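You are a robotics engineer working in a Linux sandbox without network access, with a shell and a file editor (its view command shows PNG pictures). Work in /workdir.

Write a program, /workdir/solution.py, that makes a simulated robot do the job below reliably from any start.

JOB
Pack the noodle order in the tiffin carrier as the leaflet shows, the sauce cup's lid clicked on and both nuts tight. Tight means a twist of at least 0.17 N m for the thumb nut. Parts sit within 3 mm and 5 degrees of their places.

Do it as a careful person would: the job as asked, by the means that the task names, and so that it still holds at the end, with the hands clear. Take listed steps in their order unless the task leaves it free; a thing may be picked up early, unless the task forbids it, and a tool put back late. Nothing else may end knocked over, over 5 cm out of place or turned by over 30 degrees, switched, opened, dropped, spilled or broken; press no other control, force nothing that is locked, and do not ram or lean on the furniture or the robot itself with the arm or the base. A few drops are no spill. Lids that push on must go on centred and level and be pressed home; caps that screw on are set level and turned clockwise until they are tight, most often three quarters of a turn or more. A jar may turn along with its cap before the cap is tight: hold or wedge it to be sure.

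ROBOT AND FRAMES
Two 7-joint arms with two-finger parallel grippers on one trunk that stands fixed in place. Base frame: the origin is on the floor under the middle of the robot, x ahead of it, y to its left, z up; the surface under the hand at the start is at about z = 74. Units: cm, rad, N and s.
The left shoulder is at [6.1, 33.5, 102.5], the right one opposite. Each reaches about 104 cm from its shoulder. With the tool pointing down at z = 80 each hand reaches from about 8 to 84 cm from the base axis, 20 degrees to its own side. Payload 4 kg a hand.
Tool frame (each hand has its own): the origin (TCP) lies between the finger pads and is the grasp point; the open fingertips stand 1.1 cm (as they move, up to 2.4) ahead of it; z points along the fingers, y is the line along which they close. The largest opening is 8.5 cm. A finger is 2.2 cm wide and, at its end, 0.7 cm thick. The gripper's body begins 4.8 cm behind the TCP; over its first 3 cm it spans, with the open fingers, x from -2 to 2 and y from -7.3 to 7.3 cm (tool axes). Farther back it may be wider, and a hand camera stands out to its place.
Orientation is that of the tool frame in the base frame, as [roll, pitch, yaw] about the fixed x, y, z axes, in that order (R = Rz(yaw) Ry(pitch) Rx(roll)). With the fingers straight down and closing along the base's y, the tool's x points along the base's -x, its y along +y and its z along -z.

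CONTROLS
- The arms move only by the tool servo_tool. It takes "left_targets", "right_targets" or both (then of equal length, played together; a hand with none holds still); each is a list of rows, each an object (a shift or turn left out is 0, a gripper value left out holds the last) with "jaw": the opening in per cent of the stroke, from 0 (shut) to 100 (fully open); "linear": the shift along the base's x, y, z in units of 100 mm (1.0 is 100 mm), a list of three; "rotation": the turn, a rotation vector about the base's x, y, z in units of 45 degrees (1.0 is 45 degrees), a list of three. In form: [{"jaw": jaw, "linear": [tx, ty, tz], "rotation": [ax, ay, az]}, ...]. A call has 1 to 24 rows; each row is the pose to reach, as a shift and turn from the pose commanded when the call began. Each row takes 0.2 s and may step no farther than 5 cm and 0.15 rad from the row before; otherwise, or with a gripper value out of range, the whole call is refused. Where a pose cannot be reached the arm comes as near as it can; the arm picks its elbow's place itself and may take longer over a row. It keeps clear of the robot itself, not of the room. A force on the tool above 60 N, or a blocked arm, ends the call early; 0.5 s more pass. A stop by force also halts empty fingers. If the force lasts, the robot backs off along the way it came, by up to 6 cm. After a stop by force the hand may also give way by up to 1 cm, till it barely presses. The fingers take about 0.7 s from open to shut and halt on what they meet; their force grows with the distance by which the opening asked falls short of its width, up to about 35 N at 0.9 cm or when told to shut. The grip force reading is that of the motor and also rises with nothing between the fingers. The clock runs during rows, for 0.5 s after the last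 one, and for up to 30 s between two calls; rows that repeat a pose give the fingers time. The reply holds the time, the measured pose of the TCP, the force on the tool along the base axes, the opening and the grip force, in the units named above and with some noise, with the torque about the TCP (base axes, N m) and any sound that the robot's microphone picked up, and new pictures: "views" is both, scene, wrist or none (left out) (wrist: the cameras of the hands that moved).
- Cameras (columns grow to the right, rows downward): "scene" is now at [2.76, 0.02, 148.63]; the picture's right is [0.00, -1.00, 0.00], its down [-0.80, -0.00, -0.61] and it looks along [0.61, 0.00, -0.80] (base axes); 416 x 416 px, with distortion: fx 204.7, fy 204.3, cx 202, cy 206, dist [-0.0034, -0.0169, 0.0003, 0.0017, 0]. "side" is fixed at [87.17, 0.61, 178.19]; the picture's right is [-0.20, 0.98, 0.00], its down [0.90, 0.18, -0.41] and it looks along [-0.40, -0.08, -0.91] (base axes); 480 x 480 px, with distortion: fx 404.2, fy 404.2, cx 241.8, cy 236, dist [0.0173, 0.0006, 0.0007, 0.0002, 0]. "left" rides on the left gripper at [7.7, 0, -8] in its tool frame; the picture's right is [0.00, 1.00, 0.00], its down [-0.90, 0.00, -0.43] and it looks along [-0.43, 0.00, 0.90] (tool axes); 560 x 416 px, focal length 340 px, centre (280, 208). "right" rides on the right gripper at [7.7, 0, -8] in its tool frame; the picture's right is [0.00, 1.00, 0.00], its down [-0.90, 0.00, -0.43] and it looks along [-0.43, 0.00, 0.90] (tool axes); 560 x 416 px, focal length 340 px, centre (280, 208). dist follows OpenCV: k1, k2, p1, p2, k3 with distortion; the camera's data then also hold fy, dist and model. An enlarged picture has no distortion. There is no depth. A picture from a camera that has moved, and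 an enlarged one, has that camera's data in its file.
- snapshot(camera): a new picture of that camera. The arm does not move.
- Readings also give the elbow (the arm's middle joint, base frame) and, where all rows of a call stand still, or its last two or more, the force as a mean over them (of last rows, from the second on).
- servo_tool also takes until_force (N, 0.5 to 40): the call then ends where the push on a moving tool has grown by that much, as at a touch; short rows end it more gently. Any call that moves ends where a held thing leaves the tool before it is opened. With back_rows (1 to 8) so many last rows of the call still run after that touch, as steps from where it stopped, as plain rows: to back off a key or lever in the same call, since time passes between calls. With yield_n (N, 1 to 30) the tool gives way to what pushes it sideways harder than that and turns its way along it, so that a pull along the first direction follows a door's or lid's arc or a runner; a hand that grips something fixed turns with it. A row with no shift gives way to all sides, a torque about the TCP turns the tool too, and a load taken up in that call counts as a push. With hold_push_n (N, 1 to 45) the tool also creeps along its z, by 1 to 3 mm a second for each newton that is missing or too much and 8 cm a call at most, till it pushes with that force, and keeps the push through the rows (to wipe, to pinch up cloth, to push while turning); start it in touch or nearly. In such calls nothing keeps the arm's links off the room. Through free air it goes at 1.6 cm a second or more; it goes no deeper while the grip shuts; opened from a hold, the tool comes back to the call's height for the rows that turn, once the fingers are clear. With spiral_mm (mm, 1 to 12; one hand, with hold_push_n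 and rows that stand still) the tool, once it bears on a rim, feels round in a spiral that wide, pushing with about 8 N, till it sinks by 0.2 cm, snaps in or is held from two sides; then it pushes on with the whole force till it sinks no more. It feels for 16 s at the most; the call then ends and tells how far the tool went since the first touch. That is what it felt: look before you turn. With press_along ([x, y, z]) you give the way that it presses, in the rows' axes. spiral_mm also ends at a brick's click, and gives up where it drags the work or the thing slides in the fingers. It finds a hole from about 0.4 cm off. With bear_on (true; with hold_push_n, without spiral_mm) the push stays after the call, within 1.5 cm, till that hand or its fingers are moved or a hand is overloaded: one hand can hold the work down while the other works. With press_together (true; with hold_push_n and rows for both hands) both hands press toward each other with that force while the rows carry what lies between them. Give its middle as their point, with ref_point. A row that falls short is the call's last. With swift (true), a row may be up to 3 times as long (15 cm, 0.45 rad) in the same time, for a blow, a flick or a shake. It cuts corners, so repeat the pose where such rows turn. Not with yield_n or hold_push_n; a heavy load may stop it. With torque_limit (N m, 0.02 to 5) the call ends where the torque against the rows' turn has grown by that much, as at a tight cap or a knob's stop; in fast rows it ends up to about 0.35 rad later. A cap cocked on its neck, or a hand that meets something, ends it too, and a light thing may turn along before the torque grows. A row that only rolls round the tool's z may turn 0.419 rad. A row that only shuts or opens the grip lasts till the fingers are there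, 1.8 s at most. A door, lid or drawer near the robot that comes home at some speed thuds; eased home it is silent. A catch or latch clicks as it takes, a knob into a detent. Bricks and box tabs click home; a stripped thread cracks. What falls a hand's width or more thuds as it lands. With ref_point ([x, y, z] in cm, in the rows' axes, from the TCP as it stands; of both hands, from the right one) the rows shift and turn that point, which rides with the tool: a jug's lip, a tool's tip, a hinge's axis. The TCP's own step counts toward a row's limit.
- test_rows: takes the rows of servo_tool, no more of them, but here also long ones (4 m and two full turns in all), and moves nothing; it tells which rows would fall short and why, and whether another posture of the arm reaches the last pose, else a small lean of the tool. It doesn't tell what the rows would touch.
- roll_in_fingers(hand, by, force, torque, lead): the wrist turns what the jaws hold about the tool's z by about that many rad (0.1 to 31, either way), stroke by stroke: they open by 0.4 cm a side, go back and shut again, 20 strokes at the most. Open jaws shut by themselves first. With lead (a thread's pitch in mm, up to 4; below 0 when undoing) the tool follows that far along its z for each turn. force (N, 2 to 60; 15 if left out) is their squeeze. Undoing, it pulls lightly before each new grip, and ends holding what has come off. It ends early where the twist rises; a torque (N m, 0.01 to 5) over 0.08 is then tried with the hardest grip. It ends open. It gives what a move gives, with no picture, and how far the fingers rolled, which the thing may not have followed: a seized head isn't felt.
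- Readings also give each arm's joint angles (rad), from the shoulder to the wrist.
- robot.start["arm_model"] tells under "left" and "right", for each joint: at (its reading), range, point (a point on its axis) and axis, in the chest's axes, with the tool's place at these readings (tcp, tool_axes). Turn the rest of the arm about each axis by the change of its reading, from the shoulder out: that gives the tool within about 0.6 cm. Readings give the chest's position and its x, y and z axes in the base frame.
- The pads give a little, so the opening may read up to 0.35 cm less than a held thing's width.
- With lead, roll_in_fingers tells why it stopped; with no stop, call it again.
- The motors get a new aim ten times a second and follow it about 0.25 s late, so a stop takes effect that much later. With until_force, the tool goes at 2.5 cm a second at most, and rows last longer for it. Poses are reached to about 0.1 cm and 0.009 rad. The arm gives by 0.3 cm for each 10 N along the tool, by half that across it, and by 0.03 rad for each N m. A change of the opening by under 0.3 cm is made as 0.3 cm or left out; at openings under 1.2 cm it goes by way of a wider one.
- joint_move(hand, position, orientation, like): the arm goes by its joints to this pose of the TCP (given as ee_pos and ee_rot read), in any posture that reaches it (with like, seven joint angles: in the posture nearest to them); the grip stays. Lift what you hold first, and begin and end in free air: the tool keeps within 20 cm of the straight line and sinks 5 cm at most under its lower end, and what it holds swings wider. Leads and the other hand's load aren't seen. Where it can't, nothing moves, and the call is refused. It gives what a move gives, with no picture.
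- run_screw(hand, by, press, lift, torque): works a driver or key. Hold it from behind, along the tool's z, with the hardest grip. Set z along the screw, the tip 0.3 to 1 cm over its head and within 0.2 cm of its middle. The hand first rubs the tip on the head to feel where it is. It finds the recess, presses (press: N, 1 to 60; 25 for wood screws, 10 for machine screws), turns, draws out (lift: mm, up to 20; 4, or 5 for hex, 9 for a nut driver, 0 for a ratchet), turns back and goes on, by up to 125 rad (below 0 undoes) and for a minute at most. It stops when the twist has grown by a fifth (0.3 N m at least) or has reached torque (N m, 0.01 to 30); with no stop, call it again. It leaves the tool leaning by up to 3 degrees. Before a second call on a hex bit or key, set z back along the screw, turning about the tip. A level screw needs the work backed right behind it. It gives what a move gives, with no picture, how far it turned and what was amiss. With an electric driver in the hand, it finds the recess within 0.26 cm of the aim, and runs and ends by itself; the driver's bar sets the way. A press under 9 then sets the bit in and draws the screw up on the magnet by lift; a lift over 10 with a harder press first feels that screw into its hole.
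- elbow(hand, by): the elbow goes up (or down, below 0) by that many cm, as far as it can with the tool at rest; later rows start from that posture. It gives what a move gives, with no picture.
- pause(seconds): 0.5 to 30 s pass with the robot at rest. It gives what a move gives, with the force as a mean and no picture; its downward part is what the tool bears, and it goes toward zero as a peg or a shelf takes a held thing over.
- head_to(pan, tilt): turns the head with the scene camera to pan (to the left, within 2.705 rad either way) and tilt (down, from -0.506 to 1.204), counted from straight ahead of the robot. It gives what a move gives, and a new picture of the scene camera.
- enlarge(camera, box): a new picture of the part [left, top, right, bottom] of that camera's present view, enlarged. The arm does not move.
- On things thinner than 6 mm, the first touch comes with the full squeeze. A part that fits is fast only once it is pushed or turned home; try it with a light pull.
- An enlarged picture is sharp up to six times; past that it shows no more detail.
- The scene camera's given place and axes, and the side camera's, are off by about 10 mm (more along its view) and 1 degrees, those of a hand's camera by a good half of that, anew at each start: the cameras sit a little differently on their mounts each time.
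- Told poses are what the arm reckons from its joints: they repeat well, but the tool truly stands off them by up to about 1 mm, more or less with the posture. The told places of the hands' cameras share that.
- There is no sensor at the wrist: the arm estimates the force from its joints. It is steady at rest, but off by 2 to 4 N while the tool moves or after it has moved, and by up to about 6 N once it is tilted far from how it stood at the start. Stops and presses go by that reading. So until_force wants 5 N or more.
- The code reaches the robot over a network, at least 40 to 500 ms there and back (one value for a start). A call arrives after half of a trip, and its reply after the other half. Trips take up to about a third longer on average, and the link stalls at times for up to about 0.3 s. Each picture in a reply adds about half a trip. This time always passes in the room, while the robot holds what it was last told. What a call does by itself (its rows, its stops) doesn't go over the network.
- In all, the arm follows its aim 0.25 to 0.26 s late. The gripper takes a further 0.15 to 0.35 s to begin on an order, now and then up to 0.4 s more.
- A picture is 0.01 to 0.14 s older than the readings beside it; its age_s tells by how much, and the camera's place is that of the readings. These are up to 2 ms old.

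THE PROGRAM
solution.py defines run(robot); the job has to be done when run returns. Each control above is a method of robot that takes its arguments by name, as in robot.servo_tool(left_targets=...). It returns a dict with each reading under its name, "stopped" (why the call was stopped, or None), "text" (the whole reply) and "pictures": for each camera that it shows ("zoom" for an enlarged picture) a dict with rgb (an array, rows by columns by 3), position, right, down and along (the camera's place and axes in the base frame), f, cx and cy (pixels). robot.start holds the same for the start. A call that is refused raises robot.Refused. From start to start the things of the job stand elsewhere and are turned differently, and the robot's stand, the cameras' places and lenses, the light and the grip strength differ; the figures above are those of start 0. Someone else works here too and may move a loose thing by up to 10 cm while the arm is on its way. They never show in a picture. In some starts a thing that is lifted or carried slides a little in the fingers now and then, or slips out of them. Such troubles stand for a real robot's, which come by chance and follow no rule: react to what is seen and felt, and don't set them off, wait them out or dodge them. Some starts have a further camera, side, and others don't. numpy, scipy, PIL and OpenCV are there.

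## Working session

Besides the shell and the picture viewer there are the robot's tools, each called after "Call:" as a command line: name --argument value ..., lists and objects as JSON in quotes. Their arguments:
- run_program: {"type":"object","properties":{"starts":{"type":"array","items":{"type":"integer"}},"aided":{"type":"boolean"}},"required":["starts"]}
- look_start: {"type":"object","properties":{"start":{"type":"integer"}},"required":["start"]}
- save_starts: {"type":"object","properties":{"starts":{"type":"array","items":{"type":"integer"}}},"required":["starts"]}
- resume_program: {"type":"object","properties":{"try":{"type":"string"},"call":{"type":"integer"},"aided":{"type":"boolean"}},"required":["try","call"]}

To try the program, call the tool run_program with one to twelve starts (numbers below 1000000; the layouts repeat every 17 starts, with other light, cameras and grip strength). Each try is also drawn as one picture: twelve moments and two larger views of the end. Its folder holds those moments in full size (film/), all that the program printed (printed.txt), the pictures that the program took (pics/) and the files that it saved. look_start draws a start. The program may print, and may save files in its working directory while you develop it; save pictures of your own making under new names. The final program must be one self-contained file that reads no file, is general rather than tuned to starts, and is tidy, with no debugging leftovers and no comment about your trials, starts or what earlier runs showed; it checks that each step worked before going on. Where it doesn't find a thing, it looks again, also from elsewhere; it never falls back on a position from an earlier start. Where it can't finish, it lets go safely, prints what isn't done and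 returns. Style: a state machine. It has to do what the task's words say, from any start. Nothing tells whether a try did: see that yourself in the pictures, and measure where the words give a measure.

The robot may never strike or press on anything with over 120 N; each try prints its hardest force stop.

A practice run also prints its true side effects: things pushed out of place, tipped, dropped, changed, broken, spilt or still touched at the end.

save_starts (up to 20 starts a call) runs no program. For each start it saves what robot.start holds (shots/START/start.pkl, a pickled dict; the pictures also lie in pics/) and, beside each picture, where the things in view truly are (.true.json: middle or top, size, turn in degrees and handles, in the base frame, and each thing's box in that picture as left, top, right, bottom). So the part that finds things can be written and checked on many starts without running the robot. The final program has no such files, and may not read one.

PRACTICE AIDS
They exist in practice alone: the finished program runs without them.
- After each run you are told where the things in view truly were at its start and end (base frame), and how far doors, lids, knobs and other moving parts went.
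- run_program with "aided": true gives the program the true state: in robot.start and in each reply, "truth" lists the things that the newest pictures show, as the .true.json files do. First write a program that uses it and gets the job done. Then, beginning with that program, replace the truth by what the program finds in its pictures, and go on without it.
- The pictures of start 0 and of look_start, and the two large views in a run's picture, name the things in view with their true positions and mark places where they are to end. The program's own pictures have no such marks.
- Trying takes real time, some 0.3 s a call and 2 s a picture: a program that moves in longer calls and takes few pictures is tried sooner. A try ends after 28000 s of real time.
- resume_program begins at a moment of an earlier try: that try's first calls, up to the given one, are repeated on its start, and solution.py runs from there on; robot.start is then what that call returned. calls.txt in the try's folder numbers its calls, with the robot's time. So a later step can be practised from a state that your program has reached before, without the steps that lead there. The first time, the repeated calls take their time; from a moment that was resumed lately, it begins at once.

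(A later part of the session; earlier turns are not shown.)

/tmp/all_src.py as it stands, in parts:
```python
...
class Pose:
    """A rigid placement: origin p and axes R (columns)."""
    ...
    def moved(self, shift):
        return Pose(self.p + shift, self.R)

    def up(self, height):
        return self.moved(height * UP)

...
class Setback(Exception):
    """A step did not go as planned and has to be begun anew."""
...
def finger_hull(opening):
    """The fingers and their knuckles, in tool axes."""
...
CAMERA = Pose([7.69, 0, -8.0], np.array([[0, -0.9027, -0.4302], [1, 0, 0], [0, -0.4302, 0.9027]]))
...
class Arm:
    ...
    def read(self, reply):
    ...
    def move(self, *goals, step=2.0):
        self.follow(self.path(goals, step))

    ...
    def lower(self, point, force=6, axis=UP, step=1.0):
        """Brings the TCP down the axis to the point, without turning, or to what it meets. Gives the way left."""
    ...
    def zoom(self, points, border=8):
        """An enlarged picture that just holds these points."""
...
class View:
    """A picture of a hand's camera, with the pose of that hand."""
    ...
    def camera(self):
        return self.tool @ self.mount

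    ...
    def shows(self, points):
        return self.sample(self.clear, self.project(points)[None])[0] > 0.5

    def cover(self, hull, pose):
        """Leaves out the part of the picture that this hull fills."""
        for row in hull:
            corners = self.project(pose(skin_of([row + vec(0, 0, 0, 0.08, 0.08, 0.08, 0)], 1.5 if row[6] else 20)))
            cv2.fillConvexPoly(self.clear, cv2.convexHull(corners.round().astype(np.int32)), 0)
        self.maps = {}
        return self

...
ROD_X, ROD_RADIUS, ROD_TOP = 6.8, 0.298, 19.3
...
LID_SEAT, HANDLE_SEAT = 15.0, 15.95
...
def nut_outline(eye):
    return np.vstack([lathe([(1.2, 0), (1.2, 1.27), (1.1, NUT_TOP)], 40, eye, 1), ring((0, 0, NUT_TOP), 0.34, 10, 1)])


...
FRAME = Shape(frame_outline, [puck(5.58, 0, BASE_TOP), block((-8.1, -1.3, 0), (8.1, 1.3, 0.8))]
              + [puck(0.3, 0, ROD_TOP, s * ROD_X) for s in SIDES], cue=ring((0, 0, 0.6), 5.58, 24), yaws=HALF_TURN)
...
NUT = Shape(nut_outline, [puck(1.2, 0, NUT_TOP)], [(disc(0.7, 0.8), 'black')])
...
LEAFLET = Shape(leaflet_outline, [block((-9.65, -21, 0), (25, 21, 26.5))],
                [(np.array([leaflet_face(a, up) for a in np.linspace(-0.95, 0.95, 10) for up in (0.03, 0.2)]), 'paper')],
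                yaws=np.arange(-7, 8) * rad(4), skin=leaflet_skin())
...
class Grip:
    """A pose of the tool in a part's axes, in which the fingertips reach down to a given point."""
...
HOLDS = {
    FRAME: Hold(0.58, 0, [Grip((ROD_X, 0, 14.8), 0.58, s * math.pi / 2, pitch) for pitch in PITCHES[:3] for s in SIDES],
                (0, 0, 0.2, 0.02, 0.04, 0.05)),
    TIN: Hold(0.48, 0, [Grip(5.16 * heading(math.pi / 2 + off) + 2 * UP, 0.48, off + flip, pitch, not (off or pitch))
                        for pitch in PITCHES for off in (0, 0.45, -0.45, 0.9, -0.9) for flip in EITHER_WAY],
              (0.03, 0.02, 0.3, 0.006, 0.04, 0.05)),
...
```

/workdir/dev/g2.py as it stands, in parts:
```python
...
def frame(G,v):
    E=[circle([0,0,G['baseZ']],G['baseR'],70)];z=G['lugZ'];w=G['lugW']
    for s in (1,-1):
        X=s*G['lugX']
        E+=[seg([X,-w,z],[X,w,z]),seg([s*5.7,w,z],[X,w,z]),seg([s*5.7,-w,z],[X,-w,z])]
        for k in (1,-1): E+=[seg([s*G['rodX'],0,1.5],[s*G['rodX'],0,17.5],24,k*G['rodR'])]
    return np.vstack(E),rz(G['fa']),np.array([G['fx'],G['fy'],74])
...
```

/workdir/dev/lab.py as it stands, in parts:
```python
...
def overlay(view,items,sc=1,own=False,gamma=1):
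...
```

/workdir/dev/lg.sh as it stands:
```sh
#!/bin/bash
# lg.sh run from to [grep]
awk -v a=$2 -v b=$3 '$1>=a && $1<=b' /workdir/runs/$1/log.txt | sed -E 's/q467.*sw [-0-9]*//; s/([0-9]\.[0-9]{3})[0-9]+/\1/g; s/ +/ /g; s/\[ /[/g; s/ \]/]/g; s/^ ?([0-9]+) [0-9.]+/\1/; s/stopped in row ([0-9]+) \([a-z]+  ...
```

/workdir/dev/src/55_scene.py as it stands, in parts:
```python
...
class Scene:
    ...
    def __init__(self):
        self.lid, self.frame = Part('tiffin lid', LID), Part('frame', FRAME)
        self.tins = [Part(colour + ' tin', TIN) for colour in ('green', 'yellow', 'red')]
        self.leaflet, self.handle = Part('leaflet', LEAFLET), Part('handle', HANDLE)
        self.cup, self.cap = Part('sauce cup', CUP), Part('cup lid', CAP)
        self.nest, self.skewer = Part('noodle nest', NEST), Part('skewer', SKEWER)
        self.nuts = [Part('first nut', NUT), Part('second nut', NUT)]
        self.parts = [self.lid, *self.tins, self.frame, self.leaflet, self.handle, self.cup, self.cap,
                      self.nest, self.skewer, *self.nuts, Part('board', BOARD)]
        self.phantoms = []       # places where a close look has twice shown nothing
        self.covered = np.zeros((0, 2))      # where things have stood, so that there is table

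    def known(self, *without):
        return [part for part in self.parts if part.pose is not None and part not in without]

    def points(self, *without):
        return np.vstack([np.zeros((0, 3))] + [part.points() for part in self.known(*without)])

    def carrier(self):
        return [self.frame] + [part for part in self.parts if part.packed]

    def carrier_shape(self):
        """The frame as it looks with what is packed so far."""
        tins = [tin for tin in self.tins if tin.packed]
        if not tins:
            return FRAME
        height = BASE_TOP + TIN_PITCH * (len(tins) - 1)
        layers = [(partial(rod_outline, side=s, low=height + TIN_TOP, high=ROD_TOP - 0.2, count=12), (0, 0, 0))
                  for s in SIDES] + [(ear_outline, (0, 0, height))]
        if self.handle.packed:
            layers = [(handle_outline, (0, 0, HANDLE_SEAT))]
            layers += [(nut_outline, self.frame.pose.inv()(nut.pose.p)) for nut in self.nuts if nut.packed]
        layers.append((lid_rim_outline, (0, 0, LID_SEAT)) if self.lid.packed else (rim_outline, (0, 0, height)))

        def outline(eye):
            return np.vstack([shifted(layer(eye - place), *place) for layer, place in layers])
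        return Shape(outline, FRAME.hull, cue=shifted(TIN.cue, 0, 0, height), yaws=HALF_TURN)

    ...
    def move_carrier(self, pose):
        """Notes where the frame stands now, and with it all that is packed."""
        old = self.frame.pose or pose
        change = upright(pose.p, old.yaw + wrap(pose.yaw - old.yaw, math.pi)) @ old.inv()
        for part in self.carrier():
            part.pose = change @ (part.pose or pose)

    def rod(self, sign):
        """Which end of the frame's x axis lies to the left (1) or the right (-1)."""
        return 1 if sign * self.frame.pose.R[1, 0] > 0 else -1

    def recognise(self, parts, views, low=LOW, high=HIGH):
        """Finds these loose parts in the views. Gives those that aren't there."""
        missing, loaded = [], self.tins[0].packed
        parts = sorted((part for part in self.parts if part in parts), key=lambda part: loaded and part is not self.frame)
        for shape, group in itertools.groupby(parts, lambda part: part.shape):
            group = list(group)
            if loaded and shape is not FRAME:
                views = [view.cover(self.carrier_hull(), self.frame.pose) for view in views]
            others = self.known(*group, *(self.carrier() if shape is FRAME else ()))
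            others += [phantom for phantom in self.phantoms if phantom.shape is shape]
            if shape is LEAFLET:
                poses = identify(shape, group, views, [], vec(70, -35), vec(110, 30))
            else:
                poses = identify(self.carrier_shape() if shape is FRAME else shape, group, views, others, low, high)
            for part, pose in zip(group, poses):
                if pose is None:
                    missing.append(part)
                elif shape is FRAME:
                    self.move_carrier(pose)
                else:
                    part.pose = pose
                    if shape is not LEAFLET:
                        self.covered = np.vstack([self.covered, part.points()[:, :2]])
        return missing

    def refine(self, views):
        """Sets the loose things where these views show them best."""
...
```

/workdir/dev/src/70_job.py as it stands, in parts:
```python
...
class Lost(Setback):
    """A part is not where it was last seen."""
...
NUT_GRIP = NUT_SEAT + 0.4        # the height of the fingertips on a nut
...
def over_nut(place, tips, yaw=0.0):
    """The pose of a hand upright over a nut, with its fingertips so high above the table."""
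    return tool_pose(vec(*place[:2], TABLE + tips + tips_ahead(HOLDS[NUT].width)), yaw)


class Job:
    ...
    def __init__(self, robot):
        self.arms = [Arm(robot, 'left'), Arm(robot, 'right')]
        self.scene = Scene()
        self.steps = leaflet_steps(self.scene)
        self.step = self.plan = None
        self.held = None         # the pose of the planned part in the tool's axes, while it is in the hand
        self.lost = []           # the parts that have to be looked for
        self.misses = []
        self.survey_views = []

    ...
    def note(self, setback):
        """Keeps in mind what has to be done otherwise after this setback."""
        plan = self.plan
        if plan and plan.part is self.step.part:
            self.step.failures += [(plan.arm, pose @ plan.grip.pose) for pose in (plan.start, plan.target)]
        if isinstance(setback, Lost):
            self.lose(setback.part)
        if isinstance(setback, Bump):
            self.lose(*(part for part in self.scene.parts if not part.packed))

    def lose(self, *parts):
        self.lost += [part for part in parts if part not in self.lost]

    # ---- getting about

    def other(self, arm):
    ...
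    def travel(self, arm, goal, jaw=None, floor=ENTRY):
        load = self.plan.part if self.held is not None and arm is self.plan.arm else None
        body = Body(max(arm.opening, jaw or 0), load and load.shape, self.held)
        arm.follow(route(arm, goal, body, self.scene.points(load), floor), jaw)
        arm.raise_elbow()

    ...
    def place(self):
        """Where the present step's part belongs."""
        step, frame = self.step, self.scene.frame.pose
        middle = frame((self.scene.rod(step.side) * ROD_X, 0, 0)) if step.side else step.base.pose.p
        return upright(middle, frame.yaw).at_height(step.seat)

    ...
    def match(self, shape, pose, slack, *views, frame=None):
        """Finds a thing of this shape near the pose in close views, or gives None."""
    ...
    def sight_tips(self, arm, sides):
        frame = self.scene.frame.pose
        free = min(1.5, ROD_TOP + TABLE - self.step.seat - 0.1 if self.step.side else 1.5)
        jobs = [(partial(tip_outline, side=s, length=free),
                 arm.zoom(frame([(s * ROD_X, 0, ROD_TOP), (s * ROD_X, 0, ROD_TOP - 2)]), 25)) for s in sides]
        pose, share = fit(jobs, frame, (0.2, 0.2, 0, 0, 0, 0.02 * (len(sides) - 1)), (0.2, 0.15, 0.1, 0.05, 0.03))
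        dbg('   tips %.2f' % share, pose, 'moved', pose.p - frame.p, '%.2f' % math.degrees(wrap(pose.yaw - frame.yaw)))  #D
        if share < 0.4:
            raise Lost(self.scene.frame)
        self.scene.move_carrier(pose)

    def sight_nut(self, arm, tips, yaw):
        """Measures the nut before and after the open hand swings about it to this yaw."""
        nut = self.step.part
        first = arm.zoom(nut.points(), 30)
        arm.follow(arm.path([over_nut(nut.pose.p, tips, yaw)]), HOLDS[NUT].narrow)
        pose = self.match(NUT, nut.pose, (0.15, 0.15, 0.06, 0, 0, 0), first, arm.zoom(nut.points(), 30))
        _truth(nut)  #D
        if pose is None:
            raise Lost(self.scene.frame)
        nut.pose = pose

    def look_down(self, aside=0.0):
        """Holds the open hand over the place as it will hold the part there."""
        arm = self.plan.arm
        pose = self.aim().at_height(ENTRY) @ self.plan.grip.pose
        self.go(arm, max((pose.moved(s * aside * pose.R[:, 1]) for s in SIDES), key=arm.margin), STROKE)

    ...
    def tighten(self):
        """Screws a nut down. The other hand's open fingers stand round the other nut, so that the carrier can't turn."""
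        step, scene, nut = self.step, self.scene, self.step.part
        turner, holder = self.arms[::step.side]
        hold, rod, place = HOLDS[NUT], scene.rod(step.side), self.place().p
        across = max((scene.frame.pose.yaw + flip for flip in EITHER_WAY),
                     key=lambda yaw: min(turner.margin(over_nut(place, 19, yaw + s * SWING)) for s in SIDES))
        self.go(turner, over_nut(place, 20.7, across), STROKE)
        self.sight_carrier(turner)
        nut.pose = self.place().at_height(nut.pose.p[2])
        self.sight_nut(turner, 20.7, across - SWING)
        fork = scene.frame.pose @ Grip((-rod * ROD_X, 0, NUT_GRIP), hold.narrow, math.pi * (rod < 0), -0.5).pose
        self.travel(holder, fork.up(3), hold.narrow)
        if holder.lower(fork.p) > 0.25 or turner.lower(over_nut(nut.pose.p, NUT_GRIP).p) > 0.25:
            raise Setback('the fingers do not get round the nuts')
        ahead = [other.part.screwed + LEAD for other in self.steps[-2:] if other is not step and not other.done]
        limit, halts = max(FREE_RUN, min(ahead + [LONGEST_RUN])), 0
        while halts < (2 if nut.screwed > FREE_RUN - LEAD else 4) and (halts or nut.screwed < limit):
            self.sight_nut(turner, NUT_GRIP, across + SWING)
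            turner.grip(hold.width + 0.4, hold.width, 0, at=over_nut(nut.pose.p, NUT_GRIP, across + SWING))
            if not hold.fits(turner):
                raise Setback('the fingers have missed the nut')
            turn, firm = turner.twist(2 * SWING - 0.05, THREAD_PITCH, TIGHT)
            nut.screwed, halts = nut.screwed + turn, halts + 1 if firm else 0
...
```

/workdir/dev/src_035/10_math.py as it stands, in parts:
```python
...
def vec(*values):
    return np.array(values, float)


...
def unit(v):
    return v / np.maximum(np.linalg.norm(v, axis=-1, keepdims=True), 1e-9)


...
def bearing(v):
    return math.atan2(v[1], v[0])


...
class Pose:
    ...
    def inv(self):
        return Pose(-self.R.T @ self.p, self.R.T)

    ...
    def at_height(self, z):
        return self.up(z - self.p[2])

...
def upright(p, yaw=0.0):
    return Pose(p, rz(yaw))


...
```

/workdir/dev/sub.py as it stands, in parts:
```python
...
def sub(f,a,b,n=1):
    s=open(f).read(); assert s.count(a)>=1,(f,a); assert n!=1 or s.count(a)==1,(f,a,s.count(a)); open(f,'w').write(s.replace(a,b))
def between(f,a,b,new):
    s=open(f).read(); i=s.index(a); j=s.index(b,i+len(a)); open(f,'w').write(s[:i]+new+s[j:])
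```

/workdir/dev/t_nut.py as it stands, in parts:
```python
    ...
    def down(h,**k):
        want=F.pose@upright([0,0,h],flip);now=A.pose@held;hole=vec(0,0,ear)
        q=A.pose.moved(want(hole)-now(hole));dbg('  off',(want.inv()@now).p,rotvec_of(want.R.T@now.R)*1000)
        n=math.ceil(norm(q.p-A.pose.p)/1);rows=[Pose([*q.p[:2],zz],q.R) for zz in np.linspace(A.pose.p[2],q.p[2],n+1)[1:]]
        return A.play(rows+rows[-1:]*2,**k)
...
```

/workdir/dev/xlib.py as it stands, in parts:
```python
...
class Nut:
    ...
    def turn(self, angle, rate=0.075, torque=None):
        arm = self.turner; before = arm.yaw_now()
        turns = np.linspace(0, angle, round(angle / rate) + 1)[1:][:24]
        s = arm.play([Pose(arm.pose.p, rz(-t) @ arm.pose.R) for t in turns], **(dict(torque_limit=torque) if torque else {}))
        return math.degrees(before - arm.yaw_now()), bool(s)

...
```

```bash
cd /workdir; cat > /tmp/e.py <<'EOF'
from sub import *
sub('55_scene.py', """            layers += [(nut_outline, self.frame.pose.inv()(nut.pose.p)) for nut in self.nuts if nut.packed]
""", """            nuts = [self.frame.pose.inv()(nut.pose.p) for nut in self.nuts if nut.packed]
            layers += [(nut_outline, vec(math.copysign(ROD_X, x), 0, z)) for x, _, z in nuts]
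""")
sub('55_scene.py', """    def rod(self, sign):
""", """    def swing_carrier(self, rod, point):
        \"\"\"Notes that the carrier has swung about its other rod, till this one stands at the point.\"\"\"
        along = unit((point - self.frame.pose((-rod * ROD_X, 0, 0))) * vec(1, 1, 0))
        self.move_carrier(upright(point - ROD_X * along, bearing(along)).at_height(self.frame.pose.p[2]))

    def rod(self, sign):
""")
sub('55_scene.py', """        self.phantoms = []       # places""", """        self.lost = []           # the parts that have to be looked for
        self.phantoms = []       # places""")
sub('55_scene.py', "others = self.known(*group, *(self.carrier() if shape is FRAME else ()))", "others = self.known(*group, *self.lost, *(self.carrier() if shape is FRAME else ()))")
sub('55_scene.py', """    def points(self, *without):
""", """    def lose(self, *parts):
        self.lost += [part for part in parts if part not in self.lost]

    def points(self, *without):
""")
f='70_job.py'
sub(f, """        self.lost = []           # the parts that have to be looked for
""", "")
sub(f, """    def lose(self, *parts):
        self.lost += [part for part in parts if part not in self.lost]

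""", "")
s=open(f).read()
s=s.replace('self.lose(', 'self.scene.lose(').replace('self.lost','self.scene.lost')
open(f,'w').write(s)
EOF
cd dev/src; ../py /tmp/e.py; grep -n "scene.lost\|scene.lose" 70_job.py; cat 10_math.py | sed -n 1,120p; cat /tmp/sv.txt | tail -5
```

```text
118:            self.scene.lose(setback.part)
120:            self.scene.lose(*(part for part in self.scene.parts if not part.packed))
335:        self.scene.lost = [scene.frame] if scene.frame in missing else []
337:        if self.step and (self.scene.lost or self.step.part in missing):
349:        if self.scene.lost or step.part.pose is None or self.scene.frame.pose is None:
360:        if not 0 < len(self.scene.lost) < 3 or any(part.pose is None for part in self.scene.lost):
362:        part = scene.frame if scene.frame in self.scene.lost else self.scene.lost[0]
369:                    self.scene.lost.remove(part)
478:            self.scene.lose(plan.part)
481:            self.scene.lose(plan.part)
566:                self.scene.lose(part)
662:                self.scene.lose(plan.part)
import copy
import enum
import itertools
import math
import re
from functools import partial

import cv2
import numpy as np
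from scipy.spatial import ConvexHull, cKDTree
from scipy.spatial.transform import Rotation

# ---------------------------------------------------------------- poses

UP = np.array([0.0, 0.0, 1.0])
DOWN = np.diag([-1.0, 1.0, -1.0])      # tool axes with the fingers down, at yaw 0
TURN = 2 * math.pi
rad = math.radians


def vec(*values):
    return np.array(values, float)


def norm(v):
    return float(np.linalg.norm(v))


def unit(v):
    return v / np.maximum(np.linalg.norm(v, axis=-1, keepdims=True), 1e-9)


def wrap(angle, period=TURN):
    return (angle + period / 2) % period - period / 2


def heading(angle):
    return vec(math.cos(angle), math.sin(angle), 0)


def bearing(v):
    return math.atan2(v[1], v[0])


def turned(rotvec):
    return cv2.Rodrigues(np.array(rotvec, float))[0]


def rotvec_of(R):
    return Rotation.from_matrix(R).as_rotvec()


def rz(angle):
    return turned([0, 0, angle])


def lean_between(a, b):
    """The shortest turn, as a rotation vector, that takes direction a to b."""
    axis = np.cross(a, b)
    return unit(axis) * math.atan2(norm(axis), float(a @ b))


class Pose:
    """A rigid placement: origin p and axes R (columns)."""

    def __init__(self, p, R=None):
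        self.p = np.array(p, float)
        self.R = np.eye(3) if R is None else R

    def __matmul__(self, other):
        return Pose(self.p + self.R @ other.p, self.R @ other.R)

    def __call__(self, points):
        return np.asarray(points, float) @ self.R.T + self.p

    def inv(self):
        return Pose(-self.R.T @ self.p, self.R.T)

    def moved(self, shift):
        return Pose(self.p + shift, self.R)

    def up(self, height):
        return self.moved(height * UP)

    def at_height(self, z):
        return self.up(z - self.p[2])

    @property
    def yaw(self):
        return bearing(self.R[:, 0])

    @property
    def tilt(self):
        return math.acos(min(1.0, max(-1.0, self.R[2, 2])))

    def __repr__(self):  #D
        return '<%.2f %.2f %.2f yaw %.1f tilt %.1f>' % (*self.p, math.degrees(self.yaw), math.degrees(self.tilt))  #D


def upright(p, yaw=0.0):
    return Pose(p, rz(yaw))


def tool_pose(p, yaw, lean=(0, 0, 0)):
    return Pose(p, turned(lean) @ rz(yaw) @ DOWN)


def yaw_and_lean(pose):
    """Splits a tool pose into a turn about the vertical and a lean off it."""
    lean = lean_between(-UP, pose.R[:, 2])
    return bearing((turned(-lean) @ pose.R @ DOWN)[:, 0]), lean


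class Setback(Exception):
    """A step did not go as planned and has to be begun anew."""


class Bump(Setback):
    """An arm has met something where its way should have been free."""
```

```bash
cd /workdir; cat > /tmp/e.py <<'EOF'
from sub import *
sub('55_scene.py', """                    if shape is not LEAFLET:
                        self.covered = np.vstack([self.covered, part.points()[:, :2]])
        return missing
""", """                    if shape is not LEAFLET:
                        self.covered = np.vstack([self.covered, part.points()[:, :2]])
            self.lost = [part for part in self.lost if part in missing or part not in group]
        return missing
""")
f='70_job.py'
sub(f, """                    self.scene.lost.remove(part)
""", "")
sub(f, "self.scene.lost = [scene.frame] if", "scene.lost = [scene.frame] if")
sub(f, "if self.step and (self.scene.lost or", "if self.step and (scene.lost or")
sub(f, "if not 0 < len(self.scene.lost) < 3 or any(part.pose is None for part in self.scene.lost):", "if not 0 < len(scene.lost) < 3 or any(part.pose is None for part in scene.lost):")
sub(f, "scene.frame if scene.frame in self.scene.lost else self.scene.lost[0]", "scene.frame if scene.frame in scene.lost else scene.lost[0]")
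sub(f, """            raise Lost(self.scene.frame)
        nut.pose = pose

""", """            raise Lost(self.scene.frame)
        self.scene.swing_carrier(self.scene.rod(self.step.side), pose.p)
        nut.pose = pose

    def steady_carrier(self, arm, side):
        \"\"\"Stands the open fingers round the nut of one side, so that the carrier can't turn.\"\"\"
        frame, rod, opening = self.scene.frame.pose, self.scene.rod(side), HOLDS[NUT].narrow
        nut = frame((rod * ROD_X, 0, self.scene.nuts[side < 0].pose.p[2] - frame.p[2]))
        fork = frame @ Grip((rod * ROD_X, 0, NUT_GRIP), opening, math.pi * (rod > 0), -0.5).pose
        self.travel(arm, fork.up(3), opening)
        seen = self.match(NUT, Pose(nut), (0.3, 0.3, 0, 0, 0, 0), arm.zoom(NUT.skin + nut, 40))
        if seen is None:
            raise Lost(self.scene.frame)
        fork = fork.moved(seen.p - nut)
        arm.move(fork.up(3))
        if arm.lower(fork.p) > 0.25:
            raise Setback('the fingers do not get round the other nut')

""")
sub(f, """        hold, rod, place = HOLDS[NUT], scene.rod(step.side), self.place().p
""", """        hold, place = HOLDS[NUT], self.place().p
""")
between(f, """        fork = scene.frame.pose @ Grip((-rod""", """        ahead = [other""", """        self.steady_carrier(holder, -step.side)
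        if turner.lower(over_nut(nut.pose.p, NUT_GRIP).p) > 0.25:
            raise Setback('the fingers do not get round the nut')
""")
sub(f, '''"""Screws a nut down. The other hand's open fingers stand round the other nut, so that the carrier can't turn."""''', '''"""Screws a nut down, stroke by stroke, while the other hand steadies the carrier."""''')
EOF
cd dev/src; ../py /tmp/e.py; grep -n "def tighten" -A 36 70_job.py; cat ../sub.py; cat /tmp/sv.txt | tail -5; cat ../st.py
```

```text
626:    def tighten(self):
627-        """Screws a nut down, stroke by stroke, while the other hand steadies the carrier."""
628-        step, scene, nut = self.step, self.scene, self.step.part
629-        turner, holder = self.arms[::step.side]
630-        hold, place = HOLDS[NUT], self.place().p
631-        across = max((scene.frame.pose.yaw + flip for flip in EITHER_WAY),
632-                     key=lambda yaw: min(turner.margin(over_nut(place, 19, yaw + s * SWING)) for s in SIDES))
633-        self.go(turner, over_nut(place, 20.7, across), STROKE)
634-        self.sight_carrier(turner)
635-        nut.pose = self.place().at_height(nut.pose.p[2])
636-        self.sight_nut(turner, 20.7, across - SWING)
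637-        self.steady_carrier(holder, -step.side)
638-        if turner.lower(over_nut(nut.pose.p, NUT_GRIP).p) > 0.25:
639-            raise Setback('the fingers do not get round the nut')
640-        ahead = [other.part.screwed + LEAD for other in self.steps[-2:] if other is not step and not other.done]
641-        limit, halts = max(FREE_RUN, min(ahead + [LONGEST_RUN])), 0
642-        while halts < (2 if nut.screwed > FREE_RUN - LEAD else 4) and (halts or nut.screwed < limit):
643-            self.sight_nut(turner, NUT_GRIP, across + SWING)
644-            turner.grip(hold.width + 0.4, hold.width, 0, at=over_nut(nut.pose.p, NUT_GRIP, across + SWING))
645-            if not hold.fits(turner):
646-                raise Setback('the fingers have missed the nut')
647-            turn, firm = turner.twist(2 * SWING - 0.05, THREAD_PITCH, TIGHT)
648-            nut.screwed, halts = nut.screwed + turn, halts + 1 if firm else 0
649-            dbg('   screwed %.0f' % math.degrees(nut.screwed), halts, '%.3f' % nut.pose.p[2])  #D
650-        for arm in (turner, holder):
651-            arm.move(arm.pose.up(2.5))
652-        self.park(holder)
653-        _truth(nut)  #D
654-        _truth(scene.frame, scene.frame.pose.up(9))  #D
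655-        step.done = bool(halts) or nut.screwed >= LONGEST_RUN
656-        if nut.pose.p[2] > step.seat + 0.35:
657-            step.flaw = 'it has not gone down to its seat'
658-        else:
659-            step.flaw = 'it could not be felt to hold' if step.done and not halts else None
660-        return State.CHOOSE
661-
662-    def recover(self):
import os
os.chdir('/workdir/dev/src')
def sub(f,a,b,n=1):
    s=open(f).read(); assert s.count(a)>=1,(f,a); assert n!=1 or s.count(a)==1,(f,a,s.count(a)); open(f,'w').write(s.replace(a,b))
def between(f,a,b,new):
    s=open(f).read(); i=s.index(a); j=s.index(b,i+len(a)); open(f,'w').write(s[:i]+new+s[j:])
cup lid     true low 0.69(t9) 0.71(57) 0.72(46) 0.72(63) med 0.87 | false high 0.35(63) 0.35(43) 0.33(t9) | err 0.76
noodle nest true low 0.42(13) 0.59(t8) 0.61(62) 0.67(t9) med 0.81 | false high 0.00(t9) 0.00(t8) 0.00(t7) | err 0.55
skewer      true low 0.40(63) 0.45(t8) 0.49(13) 0.49(46) med 0.63 | false high 0.14(57) 0.13(t6) 0.12(48) | err 0.52
first nut   true low 0.44(13) 0.47(t9) 0.49(t6) 0.53(62) med 0.69 | false high 0.40(34) 0.38(37) 0.37(t9) | err 0.66
board       true low 0.41(13) 0.41(t5) 0.50(44) 0.50(58) med 0.60 | false high 0.41(65) 0.41(64) 0.40(48) | err 0.71
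# st.py run [call]: list the dumped states, or print the harness header for one
import pickle,sys
f=open('/workdir/runs/%s/states.pkl'%sys.argv[1],'rb');S=[]
while True:
    try: S.append(pickle.load(f))
    except EOFError: break
if len(sys.argv)<3:
    print([(s['call'],round(s['time']),sum(s['done'])) for s in S])
else:
    s=[s for s in S if s['call']==int(sys.argv[2])][-1]
    print('_STATE = %r'%s)
    print('''
def resumed(robot):
    J = Job(robot); P = lambda q: q and Pose(q[0], Rotation.from_matrix(np.array(q[1])).as_matrix())
    for part, (pose, packed) in zip(J.scene.parts, _STATE['parts']): part.pose, part.packed = P(pose), packed
    for step, done in zip(J.steps, _STATE['done']): step.done = done
    for arm, m in zip(J.arms, _STATE['mounts']): arm.mount, arm.calibrated, arm.pad_jobs = P(m), True, []
    J.scene.covered = np.array(_STATE['covered']); _NOW[1] = _STATE['call']
    return J
''')
```

```bash
cd /workdir; cat /tmp/sv.txt | cut -c1-200; ls runs | tail -15; cat dev/h46.py | cut -c1-300 | tail -12; free -m
```

```text
missing [] time 14
tiffin lid  true low 0.56(t9) 0.58(t5) 0.61(13) 0.61(38) med 0.83 | false high 0.00(t9) 0.00(t8) 0.00(t7) | err 0.53
green tin   true low 0.56(36) 0.59(63) 0.59(t2) 0.62(67) med 0.70 | false high 0.28(10) 0.25(66) 0.25(46) | err 0.67
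frame       true low 0.42(t9) 0.45(62) 0.48(58) 0.49(38) med 0.59 | false high 0.32(65) 0.29(t8) 0.29(42) | err 0.65
leaflet     true low 0.39(66) 0.39(t7) 0.40(62) 0.43(t8) med 0.56 | false high 0.00(t9) 0.00(t8) 0.00(t7) | err 1.78
handle      true low 0.00(t3) 0.51(62) 0.54(t9) 0.55(60) med 0.63 | false high 0.37(66) 0.37(58) 0.37(42) | err 0.76
sauce cup   true low 0.68(65) 0.69(13) 0.69(48) 0.69(62) med 0.83 | false high 0.68(46) 0.57(t4) 0.56(55) | err 0.85
cup lid     true low 0.69(t9) 0.71(57) 0.72(46) 0.72(63) med 0.87 | false high 0.35(63) 0.35(43) 0.33(t9) | err 0.76
noodle nest true low 0.42(13) 0.59(t8) 0.61(62) 0.67(t9) med 0.81 | false high 0.00(t9) 0.00(t8) 0.00(t7) | err 0.55
skewer      true low 0.40(63) 0.45(t8) 0.49(13) 0.49(46) med 0.63 | false high 0.14(57) 0.13(t6) 0.12(48) | err 0.52
first nut   true low 0.44(13) 0.47(t9) 0.49(t6) 0.53(62) med 0.69 | false high 0.40(34) 0.38(37) 0.37(t9) | err 0.66
board       true low 0.41(13) 0.41(t5) 0.50(44) 0.50(58) med 0.60 | false high 0.41(65) 0.41(64) 0.40(48) | err 0.71
033_start46
034_start46
035_start46
036_start55
036_start57
036_start58
036_start60
036_start61
036_start62
036_start63
036_start64
036_start65
036_start66
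036_start67
036_start68
_STATE = {'call': 726, 'time': 1502.5, 'parts': [(([62.42856126336558, -6.604756453757179, 89.01008599217874], [[-0.9999942082442824, 0.003401617737662341, 1.5287810077722806e-10], [-0.0034016173551135362, -0.9999942063910522, 1.9317929444453198e-09], [1.594484151194544e-10, 1.931261752292788e-09, 0

def resumed(robot):
    J = Job(robot); P = lambda q: q and Pose(q[0], Rotation.from_matrix(np.array(q[1])).as_matrix())
    for part, (pose, packed) in zip(J.scene.parts, _STATE['parts']): part.pose, part.packed = P(pose), packed
    for step, done in zip(J.steps, _STATE['done']): step.done = done
    for arm, m in zip(J.arms, _STATE['mounts']): arm.mount, arm.calibrated, arm.pad_jobs = P(m), True, []
    J.scene.covered = np.array(_STATE['covered']); _NOW[1] = _STATE['call']
    return J

               total        used        free      shared  buff/cache   available
Mem:            3984         375        3144          13         702        3609
Swap:              0           0           0
```

```bash
cd /workdir; cat dev/build.py; ls -t dev/*.py | head -12; cat dev/t46.py 2>/dev/null | head -20; head -3 runs/035_start46/log.txt; tail -2 runs/035_start46/log.txt | cut -c1-200
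```

```text
import sys,glob,re
# build.py [final] [test.py]
final='final' in sys.argv
extra=[a for a in sys.argv[1:] if a.endswith('.py')]
s=''.join(open(f).read() for f in sorted(glob.glob('/workdir/dev/src/*.py'))+extra)
if final:
    s='\n'.join(l for l in s.split('\n') if not l.rstrip().endswith('#D'))
    s=re.sub(r'\n{4,}','\n\n\n',s).strip('\n')+'\n'
open('/workdir/solution.py','w').write(s)
compile(s,'solution.py','exec')
dev/sv.py
dev/mksurv.py
dev/x4.py
dev/xlib.py
dev/nc.py
dev/nb.py
dev/x3.py
dev/x2.py
dev/x1.py
dev/h46.py
dev/st.py
dev/ct2.py
 883 1722.1 l servo [62.92  0.41 97.87] yaw 47.2 lean [-0.18 -0.19] F [0.5 0.8 1.1] Tz -0.02 op 3.33 0.1 q467 0.57 1.62 1.73 q123 0.5 1.0 -0.2 sw -15 
 884 1724.2 l servo [63.09  0.32 97.05] yaw 87.1 lean [-0.12 -0.02] F [-0.1  0.6 -0.6] Tz 0.12 op 8.51 0.0 q467 0.57 1.61 1.06 q123 0.5 1.0 -0.1 sw -10 
 885 1724.2    match 0.58 <62.75 -6.58 74.00 yaw -92.3 tilt 0.0> moved [ 0.13 -0.18  0.  ] [-0.    0.    0.75]
1158 2337.2 PROBE own 89                 fr [62.6, -6.5] 87.0 | R   93 92.1 L  102 91.9 | n - c - s - | h 1/89.8
1159 2337.2 PROBE end                    fr [62.6, -6.5] 87.0 | R   93 92.1 L  102 91.9 | n - c - s - | h 1/89.8
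```

```bash
cd /workdir; cat dev/x4.py | head -30; head -3 runs/035_start46/calls.txt; grep -n "" runs/032_start46/log.txt | head -2 | cut -c1-160; ls runs/035_start46
```

```text
def run(robot):
    J = at882(robot)
    N = Nut(J, 1, True); probe(J, '== L undo'); undo(N, 7); N.leave()
    N = Nut(J, -1, True); probe(J, '== R on'); roll(N, 3, 0.25); own(N, 1)
    probe(J, '== R undo'); undo(N, 2); roll(N, 5, 0.25); undo(N, 8); N.leave()
    N = Nut(J, 1, True); probe(J, '== L on'); own(N, 7); roll(N, 10, 0.25, 2); own(N, 2)
    probe(J, 'end')
1 5.3 s servo_tool
2 10.4 s servo_tool
3 12.8 s servo_tool
1: 727    0.0 PROBE start                  fr [62.5, -6.6] 90.0 | R  -76 92.1 L  -59 92.1 | n -0.1  0.0 c  0.1  0.1 s  0.2  0.0 | h 0/89.9
2: 728 1508.4 r servo [ 62.36 -13.36  97.08] yaw -90.1 lean [ 0.11 -0.21] F [ 1.3 -1.6 -0.1] Tz 0.14 op 8.51 0.1 q467 0.99 1.41 1.14 q123 0.2 0.8 -0.2 sw 11 
calls.txt
film
film.png
log.txt
pics
printed.txt
solution.py
views.pkl
```

```bash
cd /workdir; python3 dev/build.py; python3 dev/names.py; sed -n 1,30p dev/lab.py; dev/lg.sh 036_start58 1 5000 "TIGHTEN|SETBACK|screwed" | head -30
```

```text
undefined set()
attrs? ['Enum', 'Refused', 'append', 'argmax', 'as_euler', 'as_matrix', 'as_rotvec', 'astype', 'default_rng', 'dump', 'equations', 'flat', 'index', 'join', 'mean', 'normal', 'query', 'replace', 'reshape', 'solve', 'split', 'startswith', 'time', 'tolist', 'transpose', 'value', 'vertices']
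unused ['__matmul__', '__call__', '__repr__']
long []
# offline access to the sources: from lab import *
import glob,pickle,os,sys
_src=''.join(open(f).read() for f in sorted(glob.glob('/workdir/dev/src/*.py')) if '05_debug' not in f)
QUIET=[False]
def dbg(*a):
    if not QUIET[0]: print(*a)
_TAG=['']
def _truth(*a): pass
open('/tmp/all_src.py','w').write(_src)
exec(compile(_src,'/tmp/all_src.py','exec'))
np.set_printoptions(precision=3,suppress=True,linewidth=170)
def load(run):
    path=glob.glob('/workdir/runs/%s*/views.pkl'%run)[0] if not os.path.exists(run) else run
    out=[]
    with open(path,'rb') as f:
        while True:
            try: d=pickle.load(f)
            except EOFError: break
            v=View(dict(rgb=cv2.imdecode(d['png'],1),f=d['f'],cx=d['c'][0]+.5,cy=d['c'][1]+.5),Pose(*d['tool']),Pose(*d['mount']) if 'mount' in d else CAMERA)
            v.opening=d['opening']
            if d['tag']!='pads': v.cover(finger_hull(v.opening),v.tool)
            v.call,v.tag,v.side,v.truth=d['call'],d['tag'],d['side'],d['truth'];out.append(v)
    return out
def overlay(view,items,sc=1,own=False,gamma=1):
    im=cv2.resize(view.rgb[...,::-1].copy(),None,fx=sc,fy=sc,interpolation=cv2.INTER_CUBIC)
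    if gamma!=1: im=(255*(im/255.)**gamma).astype('uint8')
    if own: im[cv2.resize(view.clear,None,fx=sc,fy=sc)<.5,2]=110
    for outline,pose in items:
        t=Trace(outline,pose,view,.05)
        for p,pol in zip(t.pixels,t.polarity):
342 == TIGHTEN first nut
357 screwed 89 0 92.604
362 screwed 178 0 92.588
367 screwed 266 0 92.550
372 screwed 355 0 92.522
377 screwed 444 0 92.482
382 screwed 533 0 92.475
387 screwed 621 0 92.466
392 screwed 710 0 92.418
397 screwed 799 0 92.434
402 screwed 887 0 92.381
407 screwed 976 0 92.343
412 screwed 1065 0 92.337
417 screwed 1154 0 92.339
422 screwed 1243 0 92.301
427 screwed 1332 0 92.270
432 screwed 1421 0 92.265
437 screwed 1509 0 92.186
442 screwed 1598 0 92.182
447 screwed 1687 0 92.169
452 screwed 1776 0 92.162
455 == TIGHTEN second nut
471 screwed 89 0 92.572
476 screwed 178 0 92.512
481 screwed 266 0 92.518
486 screwed 355 0 92.482
491 screwed 444 0 92.463
496 screwed 533 0 92.432
501 screwed 621 0 92.403
506 screwed 710 0 92.410
```

```bash
cd /workdir/dev; cat > /tmp/q.py <<'EOF'
from lab import *
frame=upright((62,-5,74),math.pi/2)
out=[]
for rod in (1,-1):
    fork = frame @ Grip((rod * ROD_X, 0, NUT_GRIP), 3.3, math.pi * (rod > 0), -0.5).pose
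    tool=fork.up(3)
    v=View(dict(rgb=np.full((416,560,3),200,np.uint8),f=340,cx=280,cy=208),tool,CAMERA).cover(finger_hull(3.3),tool)
    nut=Pose(frame((rod*ROD_X,0,18.3)))
    print('cam rel frame',frame.inv()(v.camera.p),'tool',frame.inv()(tool.p), 'share shown', v.shows(nut(nut_outline(nut.inv()(v.camera.p))[:,:3])).mean())
    out.append(overlay(v,[(nut_outline,nut),(handle_outline,frame.up(HANDLE_SEAT)),(lid_rim_outline,frame.up(15))],own=True))
cv2.imwrite('/workdir/pics/m.png',np.hstack(out))
EOF
./py /tmp/q.py
```

```text
cam rel frame [17.918  0.    27.334] tool [ 7.334  0.    24.   ] share shown 1.0
cam rel frame [-17.918   0.     27.334] tool [-7.334  0.    24.   ] share shown 1.0
```

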